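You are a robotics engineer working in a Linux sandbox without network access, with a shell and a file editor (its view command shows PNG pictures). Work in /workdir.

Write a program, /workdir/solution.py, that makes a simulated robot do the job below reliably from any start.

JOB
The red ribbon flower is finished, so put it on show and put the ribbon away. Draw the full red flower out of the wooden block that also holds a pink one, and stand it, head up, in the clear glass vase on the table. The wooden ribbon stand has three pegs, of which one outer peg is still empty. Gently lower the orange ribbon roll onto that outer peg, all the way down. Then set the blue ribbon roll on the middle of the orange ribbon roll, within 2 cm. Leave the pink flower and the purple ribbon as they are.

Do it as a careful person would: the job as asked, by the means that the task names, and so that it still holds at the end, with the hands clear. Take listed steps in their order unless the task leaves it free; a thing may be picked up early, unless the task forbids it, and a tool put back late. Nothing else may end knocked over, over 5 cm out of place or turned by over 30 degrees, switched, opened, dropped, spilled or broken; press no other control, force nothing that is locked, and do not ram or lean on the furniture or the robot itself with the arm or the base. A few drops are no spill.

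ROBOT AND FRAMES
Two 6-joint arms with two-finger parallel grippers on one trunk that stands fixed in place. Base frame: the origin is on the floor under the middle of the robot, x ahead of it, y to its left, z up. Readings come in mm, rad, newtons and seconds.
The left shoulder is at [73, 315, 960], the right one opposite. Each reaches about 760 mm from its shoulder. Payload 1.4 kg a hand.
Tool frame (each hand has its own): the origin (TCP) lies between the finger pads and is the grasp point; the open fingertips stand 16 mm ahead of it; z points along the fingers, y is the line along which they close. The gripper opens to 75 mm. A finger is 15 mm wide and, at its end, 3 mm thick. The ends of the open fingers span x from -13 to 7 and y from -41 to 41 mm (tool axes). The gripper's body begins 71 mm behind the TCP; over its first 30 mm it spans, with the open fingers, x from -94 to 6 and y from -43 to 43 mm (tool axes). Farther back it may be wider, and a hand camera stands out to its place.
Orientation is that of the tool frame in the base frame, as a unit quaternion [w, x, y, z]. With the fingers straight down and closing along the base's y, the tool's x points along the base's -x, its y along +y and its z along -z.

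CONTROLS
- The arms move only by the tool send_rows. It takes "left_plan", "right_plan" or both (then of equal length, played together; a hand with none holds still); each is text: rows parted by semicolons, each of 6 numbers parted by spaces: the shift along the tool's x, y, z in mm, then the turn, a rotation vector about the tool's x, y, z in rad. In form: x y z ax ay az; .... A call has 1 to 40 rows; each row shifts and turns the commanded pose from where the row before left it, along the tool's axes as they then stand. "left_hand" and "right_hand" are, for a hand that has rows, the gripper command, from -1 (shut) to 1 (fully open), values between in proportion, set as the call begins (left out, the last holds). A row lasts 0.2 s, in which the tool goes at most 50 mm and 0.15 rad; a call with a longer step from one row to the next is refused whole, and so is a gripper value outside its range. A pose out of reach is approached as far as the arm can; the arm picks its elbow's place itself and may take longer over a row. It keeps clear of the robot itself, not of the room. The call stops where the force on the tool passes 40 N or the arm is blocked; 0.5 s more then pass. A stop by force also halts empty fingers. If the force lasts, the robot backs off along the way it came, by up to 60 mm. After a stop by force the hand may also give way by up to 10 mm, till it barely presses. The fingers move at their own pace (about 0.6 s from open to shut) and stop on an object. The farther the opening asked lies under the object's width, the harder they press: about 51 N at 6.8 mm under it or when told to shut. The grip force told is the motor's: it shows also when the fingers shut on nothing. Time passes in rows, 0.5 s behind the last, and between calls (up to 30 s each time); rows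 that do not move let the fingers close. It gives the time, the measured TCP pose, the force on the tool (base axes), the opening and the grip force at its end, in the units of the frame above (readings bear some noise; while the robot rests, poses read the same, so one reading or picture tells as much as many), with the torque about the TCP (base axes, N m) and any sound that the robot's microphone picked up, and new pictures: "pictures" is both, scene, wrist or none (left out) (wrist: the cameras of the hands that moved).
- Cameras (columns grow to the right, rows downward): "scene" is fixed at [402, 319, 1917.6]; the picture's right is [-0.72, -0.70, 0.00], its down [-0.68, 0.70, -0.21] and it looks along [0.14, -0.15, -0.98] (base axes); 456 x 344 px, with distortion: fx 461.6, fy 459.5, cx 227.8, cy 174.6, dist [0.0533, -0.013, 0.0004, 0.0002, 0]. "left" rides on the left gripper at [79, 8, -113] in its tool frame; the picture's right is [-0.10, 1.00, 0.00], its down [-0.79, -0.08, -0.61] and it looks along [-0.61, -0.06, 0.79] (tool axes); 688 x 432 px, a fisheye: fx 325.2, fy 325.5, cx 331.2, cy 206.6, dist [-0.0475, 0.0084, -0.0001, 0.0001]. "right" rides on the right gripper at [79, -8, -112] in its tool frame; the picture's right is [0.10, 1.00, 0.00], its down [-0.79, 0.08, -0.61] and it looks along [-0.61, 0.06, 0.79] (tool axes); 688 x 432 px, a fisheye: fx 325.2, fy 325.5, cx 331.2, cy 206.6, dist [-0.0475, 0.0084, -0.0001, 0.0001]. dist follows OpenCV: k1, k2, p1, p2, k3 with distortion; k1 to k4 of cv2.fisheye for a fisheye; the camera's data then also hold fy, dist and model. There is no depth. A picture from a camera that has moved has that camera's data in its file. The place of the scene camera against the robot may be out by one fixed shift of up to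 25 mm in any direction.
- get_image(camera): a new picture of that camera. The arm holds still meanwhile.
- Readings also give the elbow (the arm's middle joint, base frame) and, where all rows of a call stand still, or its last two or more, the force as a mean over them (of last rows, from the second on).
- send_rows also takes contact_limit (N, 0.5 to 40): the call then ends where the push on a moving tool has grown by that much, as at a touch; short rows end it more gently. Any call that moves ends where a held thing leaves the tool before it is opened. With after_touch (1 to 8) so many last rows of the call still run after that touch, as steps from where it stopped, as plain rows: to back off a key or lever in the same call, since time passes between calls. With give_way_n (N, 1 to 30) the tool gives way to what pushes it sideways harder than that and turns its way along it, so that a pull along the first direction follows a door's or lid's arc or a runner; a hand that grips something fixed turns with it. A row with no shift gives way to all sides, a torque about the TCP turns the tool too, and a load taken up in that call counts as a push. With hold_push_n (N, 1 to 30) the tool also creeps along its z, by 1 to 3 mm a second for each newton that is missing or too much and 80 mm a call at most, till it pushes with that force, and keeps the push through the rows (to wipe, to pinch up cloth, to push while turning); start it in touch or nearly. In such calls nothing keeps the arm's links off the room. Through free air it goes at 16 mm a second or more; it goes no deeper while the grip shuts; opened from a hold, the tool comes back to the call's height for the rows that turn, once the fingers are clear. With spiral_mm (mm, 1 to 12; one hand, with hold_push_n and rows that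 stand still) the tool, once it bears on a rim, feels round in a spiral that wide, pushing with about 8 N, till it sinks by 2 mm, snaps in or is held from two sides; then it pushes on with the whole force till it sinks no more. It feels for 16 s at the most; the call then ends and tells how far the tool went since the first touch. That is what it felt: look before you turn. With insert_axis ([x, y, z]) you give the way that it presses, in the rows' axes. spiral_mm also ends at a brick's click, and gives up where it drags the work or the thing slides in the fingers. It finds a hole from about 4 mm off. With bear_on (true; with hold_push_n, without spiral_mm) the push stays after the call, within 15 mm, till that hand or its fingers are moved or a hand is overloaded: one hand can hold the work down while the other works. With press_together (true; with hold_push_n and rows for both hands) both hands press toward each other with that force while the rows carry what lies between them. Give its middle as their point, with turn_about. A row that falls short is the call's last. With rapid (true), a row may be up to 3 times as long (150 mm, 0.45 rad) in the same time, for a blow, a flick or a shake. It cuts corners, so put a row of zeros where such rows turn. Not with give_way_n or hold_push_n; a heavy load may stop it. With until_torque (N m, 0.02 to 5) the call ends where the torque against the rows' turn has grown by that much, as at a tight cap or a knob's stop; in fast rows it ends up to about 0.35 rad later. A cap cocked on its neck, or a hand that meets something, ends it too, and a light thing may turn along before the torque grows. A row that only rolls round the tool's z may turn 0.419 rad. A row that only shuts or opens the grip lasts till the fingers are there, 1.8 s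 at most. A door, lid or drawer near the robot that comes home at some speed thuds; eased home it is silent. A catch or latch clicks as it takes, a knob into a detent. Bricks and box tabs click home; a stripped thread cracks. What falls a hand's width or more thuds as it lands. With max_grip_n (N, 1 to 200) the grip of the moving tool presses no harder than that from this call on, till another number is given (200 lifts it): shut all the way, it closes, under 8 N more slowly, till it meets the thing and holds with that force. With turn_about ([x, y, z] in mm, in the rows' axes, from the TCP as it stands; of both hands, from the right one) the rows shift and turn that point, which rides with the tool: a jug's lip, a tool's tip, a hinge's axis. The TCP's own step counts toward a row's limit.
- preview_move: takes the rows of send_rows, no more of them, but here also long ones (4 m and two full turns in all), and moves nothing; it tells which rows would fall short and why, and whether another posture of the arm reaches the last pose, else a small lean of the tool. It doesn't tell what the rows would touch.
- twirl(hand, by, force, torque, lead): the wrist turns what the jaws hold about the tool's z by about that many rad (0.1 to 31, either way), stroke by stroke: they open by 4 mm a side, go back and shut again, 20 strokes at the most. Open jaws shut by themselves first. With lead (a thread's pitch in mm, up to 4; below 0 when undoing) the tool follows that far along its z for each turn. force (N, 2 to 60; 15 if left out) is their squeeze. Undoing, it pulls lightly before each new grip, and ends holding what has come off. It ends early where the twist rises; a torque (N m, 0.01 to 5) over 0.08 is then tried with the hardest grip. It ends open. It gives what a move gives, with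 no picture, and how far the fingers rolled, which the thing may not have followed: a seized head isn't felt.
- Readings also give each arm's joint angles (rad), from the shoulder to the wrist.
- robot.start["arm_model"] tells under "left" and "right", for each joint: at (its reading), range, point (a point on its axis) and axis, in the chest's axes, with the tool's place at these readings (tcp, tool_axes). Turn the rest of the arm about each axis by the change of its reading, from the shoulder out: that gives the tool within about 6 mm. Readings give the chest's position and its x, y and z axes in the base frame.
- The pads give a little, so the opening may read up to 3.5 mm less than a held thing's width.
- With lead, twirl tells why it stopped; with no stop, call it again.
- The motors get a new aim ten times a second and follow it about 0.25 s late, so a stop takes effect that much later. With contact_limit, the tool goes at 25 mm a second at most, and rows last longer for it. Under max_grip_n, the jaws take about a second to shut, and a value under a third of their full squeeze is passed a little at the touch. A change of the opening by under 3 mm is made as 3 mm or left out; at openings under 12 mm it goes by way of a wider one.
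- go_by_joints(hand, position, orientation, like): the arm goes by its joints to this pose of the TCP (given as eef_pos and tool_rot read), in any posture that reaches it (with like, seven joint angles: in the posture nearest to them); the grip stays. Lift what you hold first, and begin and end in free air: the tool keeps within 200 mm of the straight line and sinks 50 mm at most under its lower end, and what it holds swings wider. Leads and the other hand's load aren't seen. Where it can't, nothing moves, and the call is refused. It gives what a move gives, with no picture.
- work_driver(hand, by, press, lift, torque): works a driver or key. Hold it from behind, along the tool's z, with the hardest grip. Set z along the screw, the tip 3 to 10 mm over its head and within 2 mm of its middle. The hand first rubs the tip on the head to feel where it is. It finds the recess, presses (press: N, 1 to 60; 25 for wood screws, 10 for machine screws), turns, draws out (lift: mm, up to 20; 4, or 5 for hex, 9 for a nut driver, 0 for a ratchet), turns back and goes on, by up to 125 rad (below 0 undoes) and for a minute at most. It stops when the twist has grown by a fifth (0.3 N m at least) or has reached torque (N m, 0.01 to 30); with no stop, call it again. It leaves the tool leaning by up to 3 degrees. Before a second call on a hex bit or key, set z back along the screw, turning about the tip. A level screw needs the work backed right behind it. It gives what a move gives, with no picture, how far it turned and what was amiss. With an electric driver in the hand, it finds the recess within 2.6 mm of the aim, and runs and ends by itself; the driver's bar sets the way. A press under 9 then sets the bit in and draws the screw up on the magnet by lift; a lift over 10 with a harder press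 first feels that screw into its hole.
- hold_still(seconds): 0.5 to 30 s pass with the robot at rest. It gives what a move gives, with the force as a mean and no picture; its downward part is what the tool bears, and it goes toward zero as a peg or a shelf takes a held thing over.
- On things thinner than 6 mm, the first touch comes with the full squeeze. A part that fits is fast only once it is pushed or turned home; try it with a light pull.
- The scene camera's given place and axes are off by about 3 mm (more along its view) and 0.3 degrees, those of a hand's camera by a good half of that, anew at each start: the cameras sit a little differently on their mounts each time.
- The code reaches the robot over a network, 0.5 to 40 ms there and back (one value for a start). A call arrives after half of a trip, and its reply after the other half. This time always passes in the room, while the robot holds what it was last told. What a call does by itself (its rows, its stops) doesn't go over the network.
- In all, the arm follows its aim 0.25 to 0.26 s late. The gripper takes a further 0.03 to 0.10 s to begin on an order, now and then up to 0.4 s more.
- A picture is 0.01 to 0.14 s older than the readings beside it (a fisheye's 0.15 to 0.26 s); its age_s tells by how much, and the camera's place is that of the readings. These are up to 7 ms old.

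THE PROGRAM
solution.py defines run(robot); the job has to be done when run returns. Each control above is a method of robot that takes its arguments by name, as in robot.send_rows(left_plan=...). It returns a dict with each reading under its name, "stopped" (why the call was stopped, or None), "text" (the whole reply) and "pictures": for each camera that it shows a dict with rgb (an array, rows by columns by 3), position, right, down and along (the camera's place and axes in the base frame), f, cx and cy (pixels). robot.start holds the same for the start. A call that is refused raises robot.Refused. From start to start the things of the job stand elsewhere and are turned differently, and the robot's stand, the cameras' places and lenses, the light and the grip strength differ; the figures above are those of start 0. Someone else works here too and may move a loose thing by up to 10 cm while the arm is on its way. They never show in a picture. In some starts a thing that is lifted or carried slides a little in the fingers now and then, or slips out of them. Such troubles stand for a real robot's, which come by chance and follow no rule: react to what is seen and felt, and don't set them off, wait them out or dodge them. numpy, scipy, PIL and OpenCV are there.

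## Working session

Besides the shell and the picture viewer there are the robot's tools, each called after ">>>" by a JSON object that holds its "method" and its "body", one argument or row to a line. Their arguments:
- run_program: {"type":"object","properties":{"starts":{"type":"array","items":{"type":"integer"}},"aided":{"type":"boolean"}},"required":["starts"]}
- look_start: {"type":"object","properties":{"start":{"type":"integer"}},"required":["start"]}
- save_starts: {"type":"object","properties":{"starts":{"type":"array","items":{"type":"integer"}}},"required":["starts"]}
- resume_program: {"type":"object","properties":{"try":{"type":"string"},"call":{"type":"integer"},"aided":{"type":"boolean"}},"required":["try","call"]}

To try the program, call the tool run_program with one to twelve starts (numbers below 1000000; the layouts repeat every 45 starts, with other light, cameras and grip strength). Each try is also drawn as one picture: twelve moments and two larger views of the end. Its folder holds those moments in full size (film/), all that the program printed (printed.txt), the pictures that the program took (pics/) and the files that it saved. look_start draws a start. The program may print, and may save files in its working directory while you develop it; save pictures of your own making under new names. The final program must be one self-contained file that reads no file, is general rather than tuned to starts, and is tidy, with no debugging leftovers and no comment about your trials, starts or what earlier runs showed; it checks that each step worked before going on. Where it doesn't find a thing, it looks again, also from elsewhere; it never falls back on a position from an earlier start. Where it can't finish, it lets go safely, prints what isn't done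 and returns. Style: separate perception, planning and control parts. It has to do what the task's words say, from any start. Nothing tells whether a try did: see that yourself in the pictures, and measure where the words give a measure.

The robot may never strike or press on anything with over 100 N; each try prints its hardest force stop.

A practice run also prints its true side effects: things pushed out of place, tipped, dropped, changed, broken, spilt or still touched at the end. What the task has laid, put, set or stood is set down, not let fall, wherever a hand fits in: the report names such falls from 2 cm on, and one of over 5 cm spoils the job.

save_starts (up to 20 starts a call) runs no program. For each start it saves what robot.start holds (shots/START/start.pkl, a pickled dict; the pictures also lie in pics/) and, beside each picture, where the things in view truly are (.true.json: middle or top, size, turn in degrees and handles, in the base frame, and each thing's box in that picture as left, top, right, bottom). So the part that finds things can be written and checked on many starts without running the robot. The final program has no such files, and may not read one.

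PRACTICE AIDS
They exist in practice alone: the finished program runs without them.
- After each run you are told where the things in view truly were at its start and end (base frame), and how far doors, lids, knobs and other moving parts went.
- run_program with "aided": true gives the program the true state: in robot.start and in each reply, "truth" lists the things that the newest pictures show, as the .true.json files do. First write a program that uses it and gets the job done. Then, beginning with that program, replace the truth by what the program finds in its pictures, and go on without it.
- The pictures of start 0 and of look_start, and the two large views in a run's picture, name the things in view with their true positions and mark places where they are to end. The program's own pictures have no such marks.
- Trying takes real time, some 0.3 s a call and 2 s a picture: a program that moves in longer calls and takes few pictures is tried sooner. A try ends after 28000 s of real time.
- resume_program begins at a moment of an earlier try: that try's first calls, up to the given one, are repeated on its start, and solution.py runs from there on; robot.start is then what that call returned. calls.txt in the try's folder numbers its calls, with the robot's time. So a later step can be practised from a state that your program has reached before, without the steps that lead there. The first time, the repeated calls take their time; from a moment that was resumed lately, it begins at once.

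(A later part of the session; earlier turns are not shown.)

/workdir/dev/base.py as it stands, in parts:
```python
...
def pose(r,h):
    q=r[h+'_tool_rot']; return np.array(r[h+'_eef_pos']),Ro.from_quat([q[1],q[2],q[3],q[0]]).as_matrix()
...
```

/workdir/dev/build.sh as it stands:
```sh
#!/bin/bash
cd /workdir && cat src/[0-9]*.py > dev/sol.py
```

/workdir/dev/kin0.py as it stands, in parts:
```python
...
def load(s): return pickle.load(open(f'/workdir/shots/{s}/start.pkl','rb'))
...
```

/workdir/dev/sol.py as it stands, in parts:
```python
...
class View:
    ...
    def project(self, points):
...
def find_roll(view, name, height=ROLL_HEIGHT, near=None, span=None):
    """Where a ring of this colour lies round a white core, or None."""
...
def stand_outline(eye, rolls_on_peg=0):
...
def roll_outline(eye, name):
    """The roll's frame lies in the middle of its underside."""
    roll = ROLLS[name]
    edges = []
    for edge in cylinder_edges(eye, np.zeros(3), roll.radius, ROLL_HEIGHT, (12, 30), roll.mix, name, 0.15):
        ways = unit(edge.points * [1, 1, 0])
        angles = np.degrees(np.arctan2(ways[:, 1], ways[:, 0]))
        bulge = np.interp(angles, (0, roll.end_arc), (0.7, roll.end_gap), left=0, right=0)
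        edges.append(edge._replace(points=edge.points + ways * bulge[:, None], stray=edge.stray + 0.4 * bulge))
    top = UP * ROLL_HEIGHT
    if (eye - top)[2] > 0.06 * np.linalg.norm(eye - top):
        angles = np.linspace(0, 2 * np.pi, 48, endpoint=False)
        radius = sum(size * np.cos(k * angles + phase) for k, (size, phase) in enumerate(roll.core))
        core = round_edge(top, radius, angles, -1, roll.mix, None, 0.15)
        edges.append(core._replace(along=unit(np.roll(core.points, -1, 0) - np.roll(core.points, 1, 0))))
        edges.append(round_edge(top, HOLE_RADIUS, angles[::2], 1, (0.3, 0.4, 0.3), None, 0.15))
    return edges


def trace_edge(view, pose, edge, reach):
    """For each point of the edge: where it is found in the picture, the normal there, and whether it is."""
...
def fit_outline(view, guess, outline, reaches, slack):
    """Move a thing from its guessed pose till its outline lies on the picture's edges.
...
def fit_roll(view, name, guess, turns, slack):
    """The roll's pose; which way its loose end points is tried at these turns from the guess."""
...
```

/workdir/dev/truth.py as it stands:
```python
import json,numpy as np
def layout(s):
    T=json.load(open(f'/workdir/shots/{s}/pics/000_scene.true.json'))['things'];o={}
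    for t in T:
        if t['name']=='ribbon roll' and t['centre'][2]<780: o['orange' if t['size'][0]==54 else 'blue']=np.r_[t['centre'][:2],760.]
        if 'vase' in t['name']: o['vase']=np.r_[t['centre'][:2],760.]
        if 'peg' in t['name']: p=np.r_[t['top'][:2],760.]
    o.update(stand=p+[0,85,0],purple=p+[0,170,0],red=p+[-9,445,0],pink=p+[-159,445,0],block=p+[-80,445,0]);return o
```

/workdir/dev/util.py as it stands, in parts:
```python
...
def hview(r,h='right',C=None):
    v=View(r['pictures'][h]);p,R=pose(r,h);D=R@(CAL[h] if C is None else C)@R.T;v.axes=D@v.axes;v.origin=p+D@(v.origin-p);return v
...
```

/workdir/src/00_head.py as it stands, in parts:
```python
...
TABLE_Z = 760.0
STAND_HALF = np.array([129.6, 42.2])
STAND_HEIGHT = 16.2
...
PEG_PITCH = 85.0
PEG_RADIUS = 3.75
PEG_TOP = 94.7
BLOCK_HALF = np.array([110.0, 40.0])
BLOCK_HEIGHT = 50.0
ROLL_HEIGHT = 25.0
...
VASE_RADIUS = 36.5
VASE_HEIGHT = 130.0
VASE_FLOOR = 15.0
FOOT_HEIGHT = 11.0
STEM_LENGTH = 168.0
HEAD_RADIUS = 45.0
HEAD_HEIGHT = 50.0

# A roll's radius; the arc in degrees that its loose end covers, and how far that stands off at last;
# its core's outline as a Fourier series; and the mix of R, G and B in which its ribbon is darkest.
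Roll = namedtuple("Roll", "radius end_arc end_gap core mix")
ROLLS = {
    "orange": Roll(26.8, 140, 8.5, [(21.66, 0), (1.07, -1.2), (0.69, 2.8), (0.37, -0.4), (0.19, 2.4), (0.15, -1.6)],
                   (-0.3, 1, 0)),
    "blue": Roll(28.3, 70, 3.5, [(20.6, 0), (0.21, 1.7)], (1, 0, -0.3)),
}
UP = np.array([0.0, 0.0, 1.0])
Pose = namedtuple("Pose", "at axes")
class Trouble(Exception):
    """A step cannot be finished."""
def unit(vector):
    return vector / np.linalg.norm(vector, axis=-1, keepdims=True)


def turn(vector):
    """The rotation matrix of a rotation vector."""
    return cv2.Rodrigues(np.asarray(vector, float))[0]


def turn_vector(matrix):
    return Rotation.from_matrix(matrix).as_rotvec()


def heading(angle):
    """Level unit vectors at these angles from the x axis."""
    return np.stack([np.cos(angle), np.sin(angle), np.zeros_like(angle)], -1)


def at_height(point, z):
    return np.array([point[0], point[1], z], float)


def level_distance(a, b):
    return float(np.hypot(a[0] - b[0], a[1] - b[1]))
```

View /workdir/view/a.png

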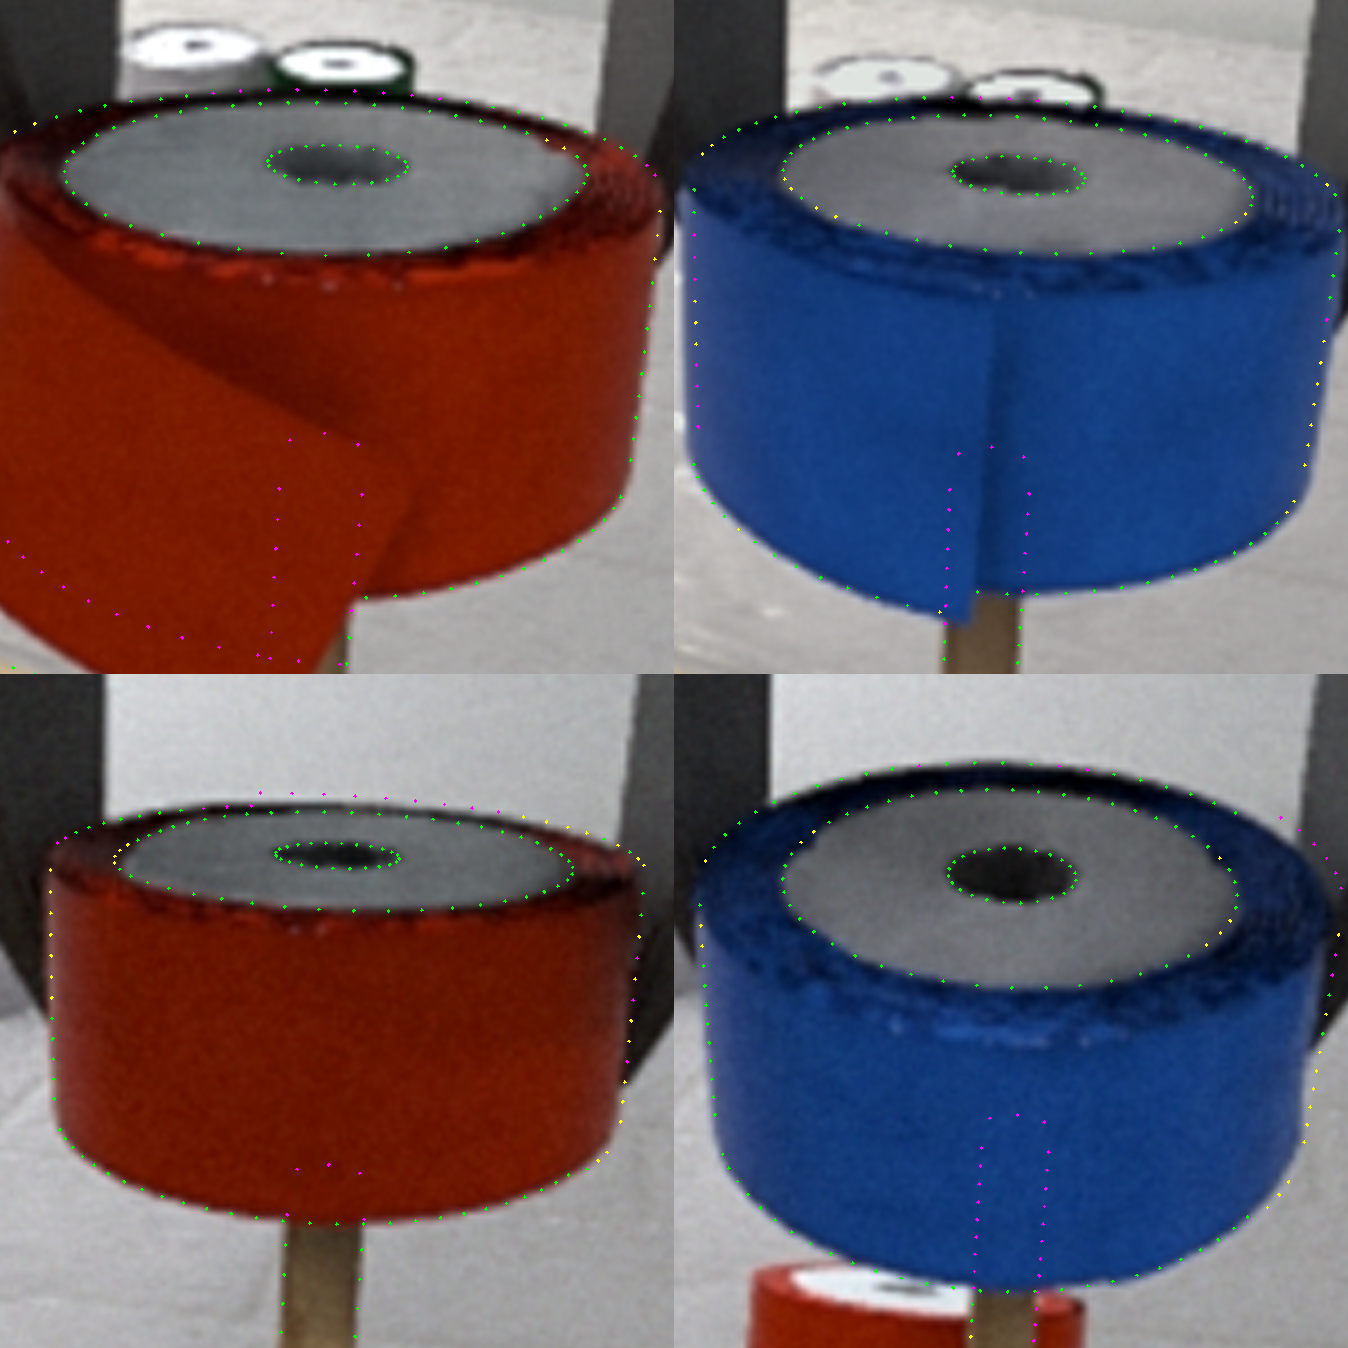

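```bash
cd /workdir && cat > dev/calib_roll.py <<'E'
from util import *
import sol
# samples: (name, view, pose guess, true centre in the view's frame or None)
def calibrate(S,name,fr=(0,1,2,3),its=4):
    base=sol.ROLLS[name];G=np.array([base.radius,base.height,base.core[0][0],sol.HOLE_RADIUS])
    def setG(G): sol.ROLLS[name]=base._replace(radius=G[0],height=G[1],core=[(G[2],0)]+base.core[1:]);sol.HOLE_RADIUS=G[3]
    ol=lambda e:roll_outline(e,name)
    for it in range(its):
        A=[];b=[];R=[];D=[]
        for nm,v,g,c in S:
            if nm!=name: continue
            setG(G);f=fit_outline(v,g,ol,(6,4,3,3),(6,.05,.01));eye=(v.origin-f.at)@f.axes
            E=ol(eye);t,n,ok,_=(np.concatenate(x) for x in zip(*[trace_edge(v,f,e,3.5) for e in E]));kind=np.concatenate([[j]*len(e.points) for j,e in enumerate(E)])
            st=np.concatenate([np.zeros(len(e.points))+e.stray for e in E]);ok&=st<.2
            def res(x,G):
                setG(G);P=np.concatenate([e.points for e in ol(eye)]);ax=turn([x[3],x[4],0])@f.axes
                if len(P)!=len(t): P=np.concatenate([e.points for e in E])
                r=((v.project(f.at+x[:3]+P@ax.T)-t)*n).sum(1)[ok]
                return r if c is None else np.r_[r,(f.at+x[:3]+ax[:,2]*G[1]/2-c)*3]
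            z=np.zeros(5);r0=res(z,G);w=1/np.sqrt(1+(r0/.8)**2);w[ok.sum():]=1;w[:ok.sum()][kind[ok]<2]*=1.5
            Jx=np.stack([(res(d,G)-r0)/d.sum() for d in np.diag([1e-2]*3+[1e-4]*2)],1)*w[:,None];Jg=np.stack([(res(z,G+d)-r0)/.001 for d in np.eye(4)*.001],1)*w[:,None]
            Pj=np.eye(len(r0))-Jx@np.linalg.pinv(Jx);A.append(Pj@Jg);b.append(Pj@(r0*w));R.append(np.c_[kind[ok],r0[:ok.sum()],np.full(ok.sum(),c is not None)])
            if c is not None:
                w=unit((c-v.origin)*[1,1,0]);D.append((r0[-3:]/3)@np.column_stack([w,np.cross(UP,w),UP]))
        A=np.vstack(A);b=np.concatenate(b);R=np.vstack(R)
        print(name,G,'err',np.mean(D,0),'sd',np.std(D,0),[np.array([np.median(R[(R[:,0]==j)&(R[:,2]==k),1]) for j in range(6)]) for k in(0,1) if (R[:,2]==k).any()])
        G[list(fr)]-=np.linalg.lstsq(A[:,fr],b,rcond=None)[0]
    return np.array(D)
if __name__=='__main__':
  from truth import layout
  S=[]
  for run,s in(('009_start15',15),('007_start1',1)):
    L=pickle.load(open(f'runs/{run}/log.pkl','rb'));T=layout(s)
    for i,r in enumerate(L[1:]):
      r=L[i+1]={**L[i],**r}
      if 'right' not in r['pictures'] or r['right_gripper_width']>60: continue
      p,R=pose(r,'right');v=hview(r);c=[t for t in r['truth'] if t['name']=='ribbon roll' and np.linalg.norm(t['centre']-p)<22];pg=[x for x in r['truth'] if 'peg' in x['name']]
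      if not c or not pg or level_distance(p,T['stand']-[0,85,0])>30 or p[2]<850: continue
      t=c[0];name='orange' if t['size'][0]<56 else 'blue'
      g=fit_outline(v,Pose(T['stand'],turn(UP*np.pi/2)),lambda e:stand_outline(e,int(name=='blue')),(24,16,10,6,4,2.5,2.5),(12,.04,.08))
      c=g.at+g.axes@(turn(-UP*np.radians(pg[0]['yaw']+180))@(np.array(t['centre'])-at_height(pg[0]['top'],760))-[85,0,0])
      f=fit_roll(v,name,Pose(c-UP*12.5,turn(UP*np.radians(t['yaw']+(15 if name=='orange' else 0)))),[0],(6,.1));S.append((name,v,Pose(f.at,turn(np.cross(UP,f.axes[:,2]))@turn(UP*np.radians(t['yaw']+(15 if name=='orange' else 0)))),c))
  for run in('013_start11','013_start16'):
    L=pickle.load(open(f'runs/{run}/log.pkl','rb'));T=L[2]['truth'];k=0
    for r in L[3:]:
      if 'right' not in r['pictures']: continue
      size,name=(54,'orange') if k<5 else (57,'blue');k+=1
      t=[t for t in T if t['name']=='ribbon roll' and t['size'][0]==size][0];v=hview(r)
      S.append((name,v,fit_roll(v,name,Pose(find_roll(v,name,near=np.array(t['centre']),span=120),turn(UP*np.radians(t['yaw']+(15 if name=='orange' else 0)))),[0],(10,.03)),None))
  for name in('orange','blue'): calibrate(S,name)
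E
python3 - <<'E'
s=open('src/00_head.py').read()
s=s.replace('"radius end_arc','"radius height end_arc').replace('Roll(26.8, 140','Roll(26.8, 25.0, 140').replace('Roll(28.3, 70','Roll(28.3, 25.0, 70').replace("A roll's radius;","A roll's radius and height;")
open('src/00_head.py','w').write(s)
s=open('src/14_outline.py').read()
s=s.replace('roll.radius, ROLL_HEIGHT,','roll.radius, roll.height,').replace('top = UP * ROLL_HEIGHT','top = UP * roll.height')
open('src/14_outline.py','w').write(s)
E
dev/build.sh; python3 dev/calib_roll.py
```

```text
orange [26.8  25.   21.66  5.8 ] err [ 1.79 -0.01 -0.58] sd [0.74 0.45 0.53] [array([-0.07,  0.02,  0.05, -0.01,  0.02,  0.01]), array([ 0.57, -0.32, -0.14,  0.03, -0.  , -0.11])]
orange [26.5  24.53 21.44  5.76] err [-0.05 -0.01 -0.01] sd [0.53 0.43 0.45] [array([-0.04,  0.04,  0.02, -0.01,  0.01,  0.04]), array([ 0.81, -0.21, -0.15,  0.02, -0.04, -0.09])]
orange [26.54 24.5  21.48  5.78] err [-0.03  0.   -0.01] sd [0.5  0.42 0.45] [array([-0.04,  0.04,  0.01, -0.01,  0.  ,  0.04]), array([ 1.04, -0.15, -0.17,  0.02, -0.05, -0.08])]
orange [26.57 24.48 21.5   5.78] err [-0.01  0.01 -0.01] sd [0.5  0.41 0.44] [array([-0.04,  0.04,  0.02, -0.01,  0.  ,  0.04]), array([ 1.15, -0.14, -0.17,  0.01, -0.05, -0.08])]
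blue [28.3  25.   20.6   5.78] err [ 1.63  0.27 -0.67] sd [0.62 0.35 0.43] [array([-0.14, -0.13,  0.05,  0.06,  0.06, -0.05]), array([-0.66, -1.06, -0.07,  0.26,  0.04, -0.12])]
blue [28.15 24.32 20.45  5.78] err [-0.11  0.25  0.07] sd [0.56 0.34 0.42] [array([-0.01,  0.03,  0.07, -0.01,  0.08,  0.02]), array([-0.17, -0.49, -0.01,  0.03,  0.03, -0.06])]
blue [28.29 24.2  20.52  5.8 ] err [0.04 0.25 0.07] sd [0.65 0.32 0.42] [array([ 0.05,  0.09,  0.09, -0.04,  0.09,  0.04]), array([-0.02, -0.27,  0.03, -0.04,  0.01, -0.07])]
blue [28.35 24.15 20.55  5.81] err [0.12 0.25 0.06] sd [0.69 0.32 0.43] [array([ 0.08,  0.11,  0.09, -0.05,  0.09,  0.03]), array([ 0.04, -0.19,  0.04, -0.06, -0.  , -0.07])]
```

```bash
cd /workdir && sed -i 's/Roll(26.8, 25.0/Roll(26.55, 24.5/; s/(21.66, 0)/(21.5, 0)/; s/Roll(28.3, 25.0/Roll(28.3, 24.2/; s/(20.6, 0)/(20.5, 0)/' src/00_head.py && cat > src/20_plan.py <<'E'
# ----------------------------------------------------------------------------
# Planning: the arms' reach, the room round them, and paths
# ----------------------------------------------------------------------------

SHOULDERS = {"left": np.array([60.0, 300.0, 960.0]), "right": np.array([60.0, -300.0, 960.0])}
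SHOULDER_AHEAD, UPPER_ARM, FOREARM, FOREARM_BEND, WRIST_LINK = 20.0, 264.0, 252.2, 0.240, 74.0
WRIST_IN_TOOL = np.array([-44.0, 0.0, -166.4])
JOINT_LOW = np.array([-1.9, -0.9, -1.53, -1.53, -1.53, -2.05])
JOINT_HIGH = np.array([1.9, 2.05, 1.2, 1.53, 1.53, 2.05])
FULL_OPENING = 75.0

# Balls that fill the gripper: x, y, z in the tool's frame and the radius.  A finger's y counts from its pad.
FINGER_BALLS = np.array([[-1, 2, 6, 10], [-12, 4, -20, 19], [-14, 8, -50, 21], [-55, 8, -50, 21]], float)
HAND_BALLS = np.array([[-44, 0, -88, 52], [-44, 0, -135, 36], [-44, 0, -166, 42], [45, 0, -128, 14], [86, 0, -122, 23]],
                      float)
NO_LOAD = np.zeros((0, 4))

# An upright prism: a rectangle with its corners rounded by radius, between two heights over the table.
Prism = namedtuple("Prism", "pose half radius low high")


def tool_axes(azimuth, tilt):
    """The tool with its fingers closing level, leaning by tilt from straight down towards the azimuth."""
    ahead = heading(azimuth)
    z, y = np.sin(tilt) * ahead - np.cos(tilt) * UP, np.cross(UP, ahead)
    return np.column_stack([np.cross(y, z), y, z])


def bearing(side, point):
    return np.arctan2(*(point - SHOULDERS[side])[1::-1])


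def peg_foot(stand, place=-1):
    return stand.at + stand.axes @ [place * PEG_PITCH, 0, STAND_HEIGHT]


def obstacles(things, without=()):
    """The prisms that the things take up."""
    def post(at, radius, low, high):
        return Prism(Pose(at, np.eye(3)), np.zeros(2), radius, low, high)

    prisms, head = [], FOOT_HEIGHT + STEM_LENGTH
    for name, place in things.items():
        if name in without:
            continue
        if name == "stand":
            prisms.append(Prism(place, STAND_HALF, 0, 0, STAND_HEIGHT))
            prisms += [post(peg_foot(place, k), PEG_RADIUS, 0, PEG_TOP) for k in (0, 1)]
            prisms += [] if "peg" in without else [post(peg_foot(place), PEG_RADIUS, 0, PEG_TOP)]
        elif name == "block":
            prisms.append(Prism(place, BLOCK_HALF, 0, 0, BLOCK_HEIGHT))
        elif name == "vase":
            prisms.append(post(place, VASE_RADIUS + 2, 0, VASE_HEIGHT))
        elif name in ("red", "pink"):
            prisms += [post(place, 5, 0, head), post(place, HEAD_RADIUS + 3, head, head + HEAD_HEIGHT)]
        else:
            prisms.append(post(place, 33, 0, ROLL_HEIGHT + (STAND_HEIGHT if name == "purple" else 0)))
    return prisms


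def solve_arm(side, poses):
    """For each pose: the joint angles, the elbow, the wrist's pitch joint, and how far the arm could still stretch."""
    wrist = poses.at + poses.axes @ WRIST_IN_TOOL - SHOULDERS[side]
    yaw = np.arctan2(wrist[:, 1], wrist[:, 0])
    out = heading(yaw)
    x, y, z = (np.einsum("nij,nj->ni", np.stack([out, np.cross(UP, out), out * 0 + UP], 1), poses.axes[..., k])
               for k in range(3))
    pitch = np.arctan2(-z[:, 2], z[:, 0])
    ahead = np.hypot(wrist[:, 0], wrist[:, 1]) - SHOULDER_AHEAD - WRIST_LINK * np.cos(pitch)
    rise = wrist[:, 2] + WRIST_LINK * np.sin(pitch)
    span = np.hypot(ahead, rise)

    def corner(a, b, opposite):
        return np.arccos(np.clip((a * a + b * b - opposite * opposite) / (2 * a * b), -1, 1))

    shoulder = np.pi / 2 - np.arctan2(rise, ahead) - corner(UPPER_ARM, span, FOREARM)
    elbow = np.pi / 2 + FOREARM_BEND - corner(UPPER_ARM, FOREARM, span)
    angles = np.column_stack([yaw, shoulder, elbow, pitch - shoulder - elbow, np.arcsin(np.clip(z[:, 1], -1, 1)),
                              np.arctan2(x[:, 1], y[:, 1])])

    def in_room(ahead, rise):
        return SHOULDERS[side] + out * (SHOULDER_AHEAD + ahead)[:, None] + UP * rise[:, None]

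    return (angles, in_room(UPPER_ARM * np.sin(shoulder), UPPER_ARM * np.cos(shoulder)), in_room(ahead, rise),
            UPPER_ARM + FOREARM - span)


def room(side, poses, prisms, opening=FULL_OPENING, load=NO_LOAD):
    """For each pose, the least of the gaps to the things and of the leeway that the joints have left, in mm."""
    angles, elbow, wrist, stretch = solve_arm(side, poses)
    leeway = np.minimum(np.minimum(angles - JOINT_LOW, JOINT_HIGH - angles).min(1) * 200, stretch * 1.5)
    fingers = FINGER_BALLS + [0, opening / 2, 0, 0]
    balls = np.vstack([fingers, fingers * [1, -1, 1, 1], load, HAND_BALLS])
    centres = poses.at[:, None] + balls[:, :3] @ poses.axes.transpose(0, 2, 1)
    forearm = wrist[:, None] + np.linspace(0, 0.6, 4)[:, None] * (elbow - wrist)[:, None]
    centres, radii = np.hstack([centres, forearm]), np.r_[balls[:, 3], [42, 38, 38, 38]]
    gaps = centres[..., 2] - radii - TABLE_Z
    gaps[:, :2 * len(fingers) + len(load)] += 25
    trunk = np.hypot(np.maximum(centres[..., 0] - 115, 0), np.maximum(centres[..., 2] - 960, 0)) - radii
    gaps[:, :-4] = np.minimum(gaps, trunk)[:, :-4]
    for pose, half, radius, low, high in prisms:
        aside = np.linalg.norm(np.maximum(np.abs((centres - pose.at) @ pose.axes[:, :2]) - half, 0), axis=-1) - radius
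        above = np.abs(centres[..., 2] - TABLE_Z - (low + high) / 2) - (high - low) / 2
        outside = np.hypot(np.maximum(aside, 0), np.maximum(above, 0)) + np.minimum(np.maximum(aside, above), 0)
        gaps = np.minimum(gaps, outside - radii)
    return np.minimum(gaps.min(1), leeway)


def stacked(poses):
    return Pose(np.array([pose.at for pose in poses]), np.array([pose.axes for pose in poses]))


def station(point, azimuth, tilt, back=0.0, up=0.0):
    """The tool's pose that lies so far back from the point and so far above it."""
    return Pose(point - heading(azimuth) * back + UP * up, tool_axes(azimuth, tilt))


def best_azimuth(side, point, tilt, stations, prisms, opening=FULL_OPENING, load=NO_LOAD, dislike=None):
    """The merit and the azimuth from which the tool has most room at all these (back, up) stations."""
    direct = bearing(side, point)
    azimuths = direct + np.radians(np.arange(-110, 111, 5))
    poses = stacked([station(point, azimuth, tilt, *each) for azimuth in azimuths for each in stations])
    least = room(side, poses, prisms, opening, load).reshape(len(azimuths), -1).min(1)
    merit = 30 * np.tanh(least / 30) + np.minimum(least, 0) - 2 * (azimuths - direct) ** 2
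    if dislike is not None:
        merit -= dislike(azimuths)
    return merit.max(), azimuths[np.argmax(merit)]


def straight(start, goal, step):
    """Poses along the straight line, without the first."""
    by = turn_vector(start.axes.T @ goal.axes)
    count = int(max(np.linalg.norm(goal.at - start.at) / step, np.linalg.norm(by) / (0.003 * step + 0.02))) + 1
    return [Pose(start.at + (goal.at - start.at) * share, start.axes @ turn(by * share))
            for share in np.arange(1, count + 1) / count]


def sweep(side, start, goal, step):
    """Poses along the arc that the wrist describes about the shoulder, without the first."""
    ends = []
    for pose in (start, goal):
        wrist = pose.at + pose.axes @ WRIST_IN_TOOL
        yaw = bearing(side, wrist)
        ends.append((np.array([yaw, level_distance(wrist, SHOULDERS[side]), wrist[2]]), turn(-UP * yaw) @ pose.axes))
    by = turn_vector(ends[0][1].T @ ends[1][1])

    def pose_at(share):
        yaw, out, z = ends[0][0] + (ends[1][0] - ends[0][0]) * share
        axes = turn(UP * yaw) @ ends[0][1] @ turn(by * share)
        return Pose(at_height(SHOULDERS[side] + heading(yaw) * out, z) - axes @ WRIST_IN_TOOL, axes)

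    probe = [pose_at(share) for share in np.linspace(0, 1, 9)]
    count = 8 * max(max(np.linalg.norm(b.at - a.at) / step,
                        np.linalg.norm(turn_vector(a.axes.T @ b.axes)) / (0.002 * step + 0.02))
                    for a, b in zip(probe, probe[1:]))
    count = int(count) + 1
    return [pose_at(share) for share in np.arange(1, count + 1) / count]


def raised(side, pose, z):
    """The pose lifted to a height, and drawn in or pushed out as far as the arm needs for that."""
    if pose.at[2] >= z:
        return pose
    inward = -heading(bearing(side, pose.at + pose.axes @ WRIST_IN_TOOL))
    options = [Pose(at_height(pose.at, z) + inward * by, pose.axes) for by in (0, 25, -25, 50, -50, 80, 120, 160)]
    return options[np.argmax(np.minimum(room(side, stacked(options), []), 15))]


def route(side, start, goal, prisms, step, opening=FULL_OPENING, load=NO_LOAD):
    """The lowest path from start to goal that keeps well clear of the things."""
    at_ends = room(side, stacked([start, goal]), prisms, opening, load).min()
    options = []
    for z in (0, 850, 900, 950, 1000, 1050, 1100, 1150, 1200):
        first, last = raised(side, start, z), raised(side, goal, z)

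        def path(spacing):
            return ((straight(start, first, spacing) if first is not start else []) + sweep(side, first, last, spacing)
                    + (straight(last, goal, spacing) if last is not goal else []))

        poses = stacked(path(12))
        from_ends = np.minimum(*(np.linalg.norm(poses.at - end.at, axis=1) for end in (start, goal)))
        gaps = room(side, poses, prisms, opening, load)
        leeway = room(side, poses, [], opening, load)
        wanted = np.minimum(np.minimum(at_ends - 2 + 0.3 * from_ends, 35), np.maximum(leeway, min(at_ends - 2, 5)))
        options.append(((gaps - wanted).min(), gaps.min(), path(step)))
        if options[-1][0] >= 0:
            break
    _, least, best = max(options, key=lambda option: option[0])
    if least < min(at_ends, 0) - 3:
        raise Trouble("there is no free way for the arm")
    return best


E
cat > src/22_tasks.py <<'E'
# ----------------------------------------------------------------------------
# Planning: how to take and to bring each thing
# ----------------------------------------------------------------------------

FLOWER_TILT = np.radians(88)
STEM_GRIP = 124.0
STEM_OPENING = 45.0
STEM_AHEAD = 4.0
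ROLL_GRIP = 20.5
ROLL_AHEAD = 1.0
HOVER = 22.0


def flower_load():
    """Balls that fill the flower in the fingers, in the tool's frame."""
    head = STEM_LENGTH - STEM_GRIP + HEAD_HEIGHT / 2
    stem = [[down, 0, STEM_AHEAD, 12] for down in np.linspace(20, STEM_GRIP - 10, 5)]
    return np.array(stem + [[-head, 0, STEM_AHEAD, HEAD_RADIUS]])


def roll_load(tilt):
    """Balls that fill a roll in the fingers, in the tool's frame."""
    ring = heading(np.linspace(0, 2 * np.pi, 8, endpoint=False)) * 20 - UP * (ROLL_GRIP - ROLL_HEIGHT / 2)
    return np.column_stack([ring @ tool_axes(0.0, tilt), np.full(len(ring), 14)])


def plan_stem_grip(side, things):
    point = things["red"] + UP * (FOOT_HEIGHT + STEM_GRIP)
    stations = [(85, 0), (45, 0), (0, 0), (0, 70), (0, 150)]
    return best_azimuth(side, point, FLOWER_TILT, stations, obstacles(things, ["red"]), STEM_OPENING)


def plan_vase_entry(side, things):
    point = things["vase"] + UP * (VASE_FLOOR + STEM_GRIP)
    stations = [(0, 150), (0, 75), (0, 0), (45, 0), (85, 0)]
    return best_azimuth(side, point, FLOWER_TILT, stations, obstacles(things, ["red", "vase"]), STEM_OPENING)


def plan_flower(things):
    """The arm that has most room both at the block and at the vase."""
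    merits = {side: min(plan_stem_grip(side, things)[0], plan_vase_entry(side, things)[0]) for side in SHOULDERS}
    side = max(merits, key=merits.get)
    if merits[side] < -10:
        raise Trouble("neither arm reaches both the flower and the vase")
    return side


def plan_roll_grip(side, tilt, name, things, dislike=None):
    stations = [(0, 0), (0, 25), (15, 55)]
    return best_azimuth(side, things[name] + UP * ROLL_GRIP, tilt, stations, obstacles(things, [name]), dislike=dislike)


def plan_threading(side, tilt, name, things):
    """The merit and the azimuth for the peg; the other pegs should be in the camera's sight."""
    foot, row = peg_foot(things["stand"]), things["stand"].axes[:, 0]
    point = foot + UP * (ROLL_GRIP + (ROLL_HEIGHT if name == "blue" else 0))
    top = TABLE_Z + PEG_TOP + ROLL_GRIP + HOVER - point[2]
    stations = [(0, top), (0, top / 2), (0, 0), (35, 30)]
    return best_azimuth(side, point, tilt, stations, obstacles(things, [name, "peg", "orange"]),
                        dislike=lambda azimuths: 8 * np.maximum(0.1 - heading(azimuths) @ row, 0))


def plan_roll(name, things):
    """The arm and the tilt for a roll; the less tilt, the better the camera sees its hole."""
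    merits = {}
    for side in SHOULDERS:
        for degrees in range(20, 60, 2):
            tilt = np.radians(degrees)
            merit = min(plan_roll_grip(side, tilt, name, things)[0], plan_threading(side, tilt, name, things)[0])
            merits[side, tilt] = merit - 0.25 * degrees - 0.8 * max(degrees - 40, 0)
    side, tilt = max(merits, key=merits.get)
    if merits[side, tilt] < -40:
        raise Trouble(f"neither arm reaches both the {name} roll and the peg")
    return side, tilt


E
dev/build.sh; cat > dev/t_plan.py <<'E'
from util import *
from truth import layout
def things(s):
    T=layout(s);T['stand']=Pose(T['stand'],turn(UP*np.pi/2));T['block']=Pose(T['block'],np.eye(3));return T
if __name__=='__main__':
  D=np.degrees
  for s in range(45):
    T=things(s);t0=time.time();side=plan_flower(T);a=plan_stem_grip(side,T);b=plan_vase_entry(side,T)
    txt='%2d %s stem %3.0f@%4.0f vase %3.0f@%4.0f'%(s,side[0],a[0],D(a[1]),b[0],D(b[1]));T['red']=T['vase']
    for n in('orange','blue'):
        side,t=plan_roll(n,T);a=plan_roll_grip(side,t,n,T);b=plan_threading(side,t,n,T)
        txt+=' | %s t%2.0f grip %3.0f@%4.0f peg %3.0f@%4.0f'%(side[0],D(t),a[0],D(a[1]),b[0],D(b[1]));del T[n]
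    print(txt,'%.1f'%(time.time()-t0))
E
python3 dev/t_plan.py
```

```text
 0 l stem  15@  51 vase  24@ -42 | l t52 grip   5@ -35 peg   5@ -13 | l t52 grip   4@  11 peg   8@ -18 5.9
 1 l stem  21@ -63 vase  24@   1 | r t20 grip  23@ -13 peg   5@   9 | r t26 grip  23@  14 peg  22@  54 3.4
 2 l stem  16@  53 vase  24@  -2 | r t34 grip  23@  12 peg   6@  18 | r t38 grip  23@  37 peg  23@  28 3.4
 3 l stem  19@ -57 vase  24@  13 | r t28 grip  23@   0 peg   6@   8 | r t34 grip  23@  26 peg  23@  33 4.8
 4 l stem  11@  49 vase  24@  26 | r t20 grip  23@  13 peg   5@  21 | r t20 grip  23@  45 peg  22@  66 4.5
 5 l stem  22@ -60 vase  23@   5 | r t20 grip  23@ -12 peg   5@   8 | r t20 grip  23@  12 peg  20@  63 3.7
 6 l stem  11@ -53 vase  23@  30 | r t48 grip  14@  17 peg   7@  21 | r t48 grip  14@  25 peg   8@  21 3.3
 7 l stem  19@ -57 vase  24@  13 | r t42 grip  23@  17 peg   7@  12 | r t44 grip  21@  27 peg  20@  12 3.2
 8 l stem  22@ -62 vase  23@  13 | r t28 grip  23@ -17 peg   6@   8 | r t34 grip  23@  10 peg  23@  28 3.9
 9 l stem  19@ -57 vase  24@  11 | r t42 grip  23@   3 peg   7@  12 | r t44 grip  21@  22 peg  20@  12 3.2Traceback (most recent call last):
  File "/workdir/dev/t_plan.py", line 8, in <module>
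    T=things(s);t0=time.time();side=plan_flower(T);a=plan_stem_grip(side,T);b=plan_vase_entry(side,T)
                                    ~~~~~~~~~~~^^^
  File "/workdir/dev/sol.py", line 699, in plan_flower
    raise Trouble("neither arm reaches both the flower and the vase")
sol.Trouble: neither arm reaches both the flower and the vase
```

```bash
cd /workdir; ls src dev; cat dev/build.sh; cat src/00_head.py src/10_view.py
```

```text
dev:
__pycache__
base.py
build.sh
calib_roll.py
crop.py
fit0.py
fit1.py
fits.pkl
j0.py
j1.py
j2.py
j3.py
j4.py
j5.py
kin0.py
mm.py
mont.py
o1.py
o2.py
show.sh
sol.py
standfits.pkl
t_held.py
t_plan.py
t_roll.py
t_scene.py
t_stand.py
t_stand2.py
tr.py
truth.py
util.py

src:
00_head.py
10_view.py
12_search.py
14_outline.py
20_plan.py
22_tasks.py
#!/bin/bash
cd /workdir && cat src/[0-9]*.py > dev/sol.py
"""Stand the red flower in the vase, then thread the orange and the blue roll on the free outer peg.

Lengths are in mm and poses in the robot's base frame.  Four parts follow:
perception (pictures to poses), planning (poses to paths that keep clear),
control (paths to rows) and the job, which checks each step before the next.
"""
from collections import namedtuple
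from functools import cached_property

import cv2
import numpy as np
from scipy.ndimage import map_coordinates
from scipy.optimize import least_squares
from scipy.spatial.transform import Rotation

# The sizes of the things of the job.
TABLE_Z = 760.0
STAND_HALF = np.array([129.6, 42.2])
STAND_HEIGHT = 16.2
BEVEL = 3.0
PEG_PITCH = 85.0
PEG_RADIUS = 3.75
PEG_TOP = 94.7
BLOCK_HALF = np.array([110.0, 40.0])
BLOCK_HEIGHT = 50.0
ROLL_HEIGHT = 25.0
HOLE_RADIUS = 5.8
VASE_RADIUS = 36.5
VASE_HEIGHT = 130.0
VASE_FLOOR = 15.0
FOOT_HEIGHT = 11.0
STEM_LENGTH = 168.0
HEAD_RADIUS = 45.0
HEAD_HEIGHT = 50.0

# A roll's radius and height; the arc in degrees that its loose end covers, and how far that stands off at last;
# its core's outline as a Fourier series; and the mix of R, G and B in which its ribbon is darkest.
Roll = namedtuple("Roll", "radius height end_arc end_gap core mix")
ROLLS = {
    "orange": Roll(26.55, 24.5, 140, 8.5, [(21.5, 0), (1.07, -1.2), (0.69, 2.8), (0.37, -0.4), (0.19, 2.4), (0.15, -1.6)],
                   (-0.3, 1, 0)),
    "blue": Roll(28.3, 24.2, 70, 3.5, [(20.5, 0), (0.21, 1.7)], (1, 0, -0.3)),
}

UP = np.array([0.0, 0.0, 1.0])

Pose = namedtuple("Pose", "at axes")


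class Trouble(Exception):
    """A step cannot be finished."""


def unit(vector):
    return vector / np.linalg.norm(vector, axis=-1, keepdims=True)


def turn(vector):
    """The rotation matrix of a rotation vector."""
    return cv2.Rodrigues(np.asarray(vector, float))[0]


def turn_vector(matrix):
    return Rotation.from_matrix(matrix).as_rotvec()


def heading(angle):
    """Level unit vectors at these angles from the x axis."""
    return np.stack([np.cos(angle), np.sin(angle), np.zeros_like(angle)], -1)


def at_height(point, z):
    return np.array([point[0], point[1], z], float)


def level_distance(a, b):
    return float(np.hypot(a[0] - b[0], a[1] - b[1]))


# ----------------------------------------------------------------------------
# Perception: cameras and colours
# ----------------------------------------------------------------------------

# Hue and its half width in degrees, then the saturations at which a colour sets in and is full.
COLOURS = {
    "red": (2, 22, 0.35, 0.65),
    "orange": (3, 24, 0.20, 0.45),
    "blue": (215, 25, 0.20, 0.45),
    "purple": (280, 32, 0.20, 0.45),
    "pink": (335, 20, 0.15, 0.30),
    "wood": (33, 18, 0.14, 0.28),
}


def ramp(value, low, high):
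    return np.clip((value - low) / (high - low), 0, 1)


class View:
    """A picture, white-balanced, with its camera."""

    def __init__(self, picture):
        left, _, right = np.linalg.svd(np.column_stack([picture[k] for k in ("right", "down", "along")]))
        self.axes = left @ right
        self.origin = np.array(picture["position"], float)
        self.focal = np.array([picture["f"], picture.get("fy", picture["f"])])
        self.centre = np.array([picture["cx"], picture["cy"]])
        self.dist = np.array(picture["dist"], float)
        self.fisheye = picture["model"] == "fisheye"
        self.rgb = self._balanced(picture["rgb"].astype(np.float32))
        self._images = {}

    @staticmethod
    def _balanced(rgb):
        pixels = rgb[::3, ::3].reshape(-1, 3)
        bright = pixels[pixels.mean(1) > np.percentile(pixels.mean(1), 55)]
        grey = np.median(bright, 0)
        for _ in range(2):
            ratio = bright / grey
            plain = np.ptp(ratio, axis=1) < 0.12 * ratio.max(1)
            if plain.any():
                grey = np.median(bright[plain], 0)
        return (rgb / np.maximum(grey, 1) * 0.7).astype(np.float32)

    @cached_property
    def hsv(self):
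        return cv2.cvtColor(cv2.GaussianBlur(self.rgb, (0, 0), 0.6), cv2.COLOR_RGB2HSV)

    @cached_property
    def grey(self):
        return self.rgb.mean(2)

    def mixed(self, mix):
        """The weighted sum of the red, green and blue channels."""
        if mix not in self._images:
            self._images[mix] = self.rgb @ np.float32(mix)
        return self._images[mix]

    def colour(self, name):
        """How much each pixel has this colour, from 0 to 1."""
        if name not in self._images:
            hue, saturation, value = self.hsv.transpose(2, 0, 1)
            if name == "white":
                share = ramp(saturation, 0.45, 0.2) * ramp(value, 0.2, 0.35)
            else:
                middle, width, faint, full = COLOURS[name]
                off = np.abs((hue - middle + 180) % 360 - 180)
                share = ramp(off, width, 0.6 * width) * ramp(saturation, faint, full) * ramp(value, 0.06, 0.14)
            self._images[name] = share.astype(np.float32)
        return self._images[name]

    def project(self, points):
        local = (points - self.origin) @ self.axes
        across = np.maximum(np.hypot(local[..., 0], local[..., 1]), 1e-9)
        if self.fisheye:
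            angle = np.arctan2(across, local[..., 2])
            radius = angle * np.polyval(np.r_[self.dist[::-1], 1], angle ** 2)
        else:
            slope = np.minimum(across / np.maximum(local[..., 2], 1e-6), 1.5)
            radius = slope * np.polyval([self.dist[1], self.dist[0], 1], slope ** 2)
        return local[..., :2] * (radius / across)[..., None] * self.focal + self.centre

    def inside(self, pixels, margin=2):
        rows, columns = self.rgb.shape[:2]
        good = np.all((pixels >= margin) & (pixels <= np.array([columns, rows]) - 1 - margin), -1)
        if self.fisheye:
            good &= np.linalg.norm((pixels - self.centre) / self.focal, axis=-1) < 1.03
        return good

    def sample(self, image, points, outside=0.0):
        """The values of an image where these points in space appear."""
        pixels = self.project(points)
        return np.where(self.inside(pixels), read_pixels(image, pixels), outside)


def read_pixels(image, pixels):
    return map_coordinates(image, [pixels[..., 1], pixels[..., 0]], order=1, mode="nearest")
```

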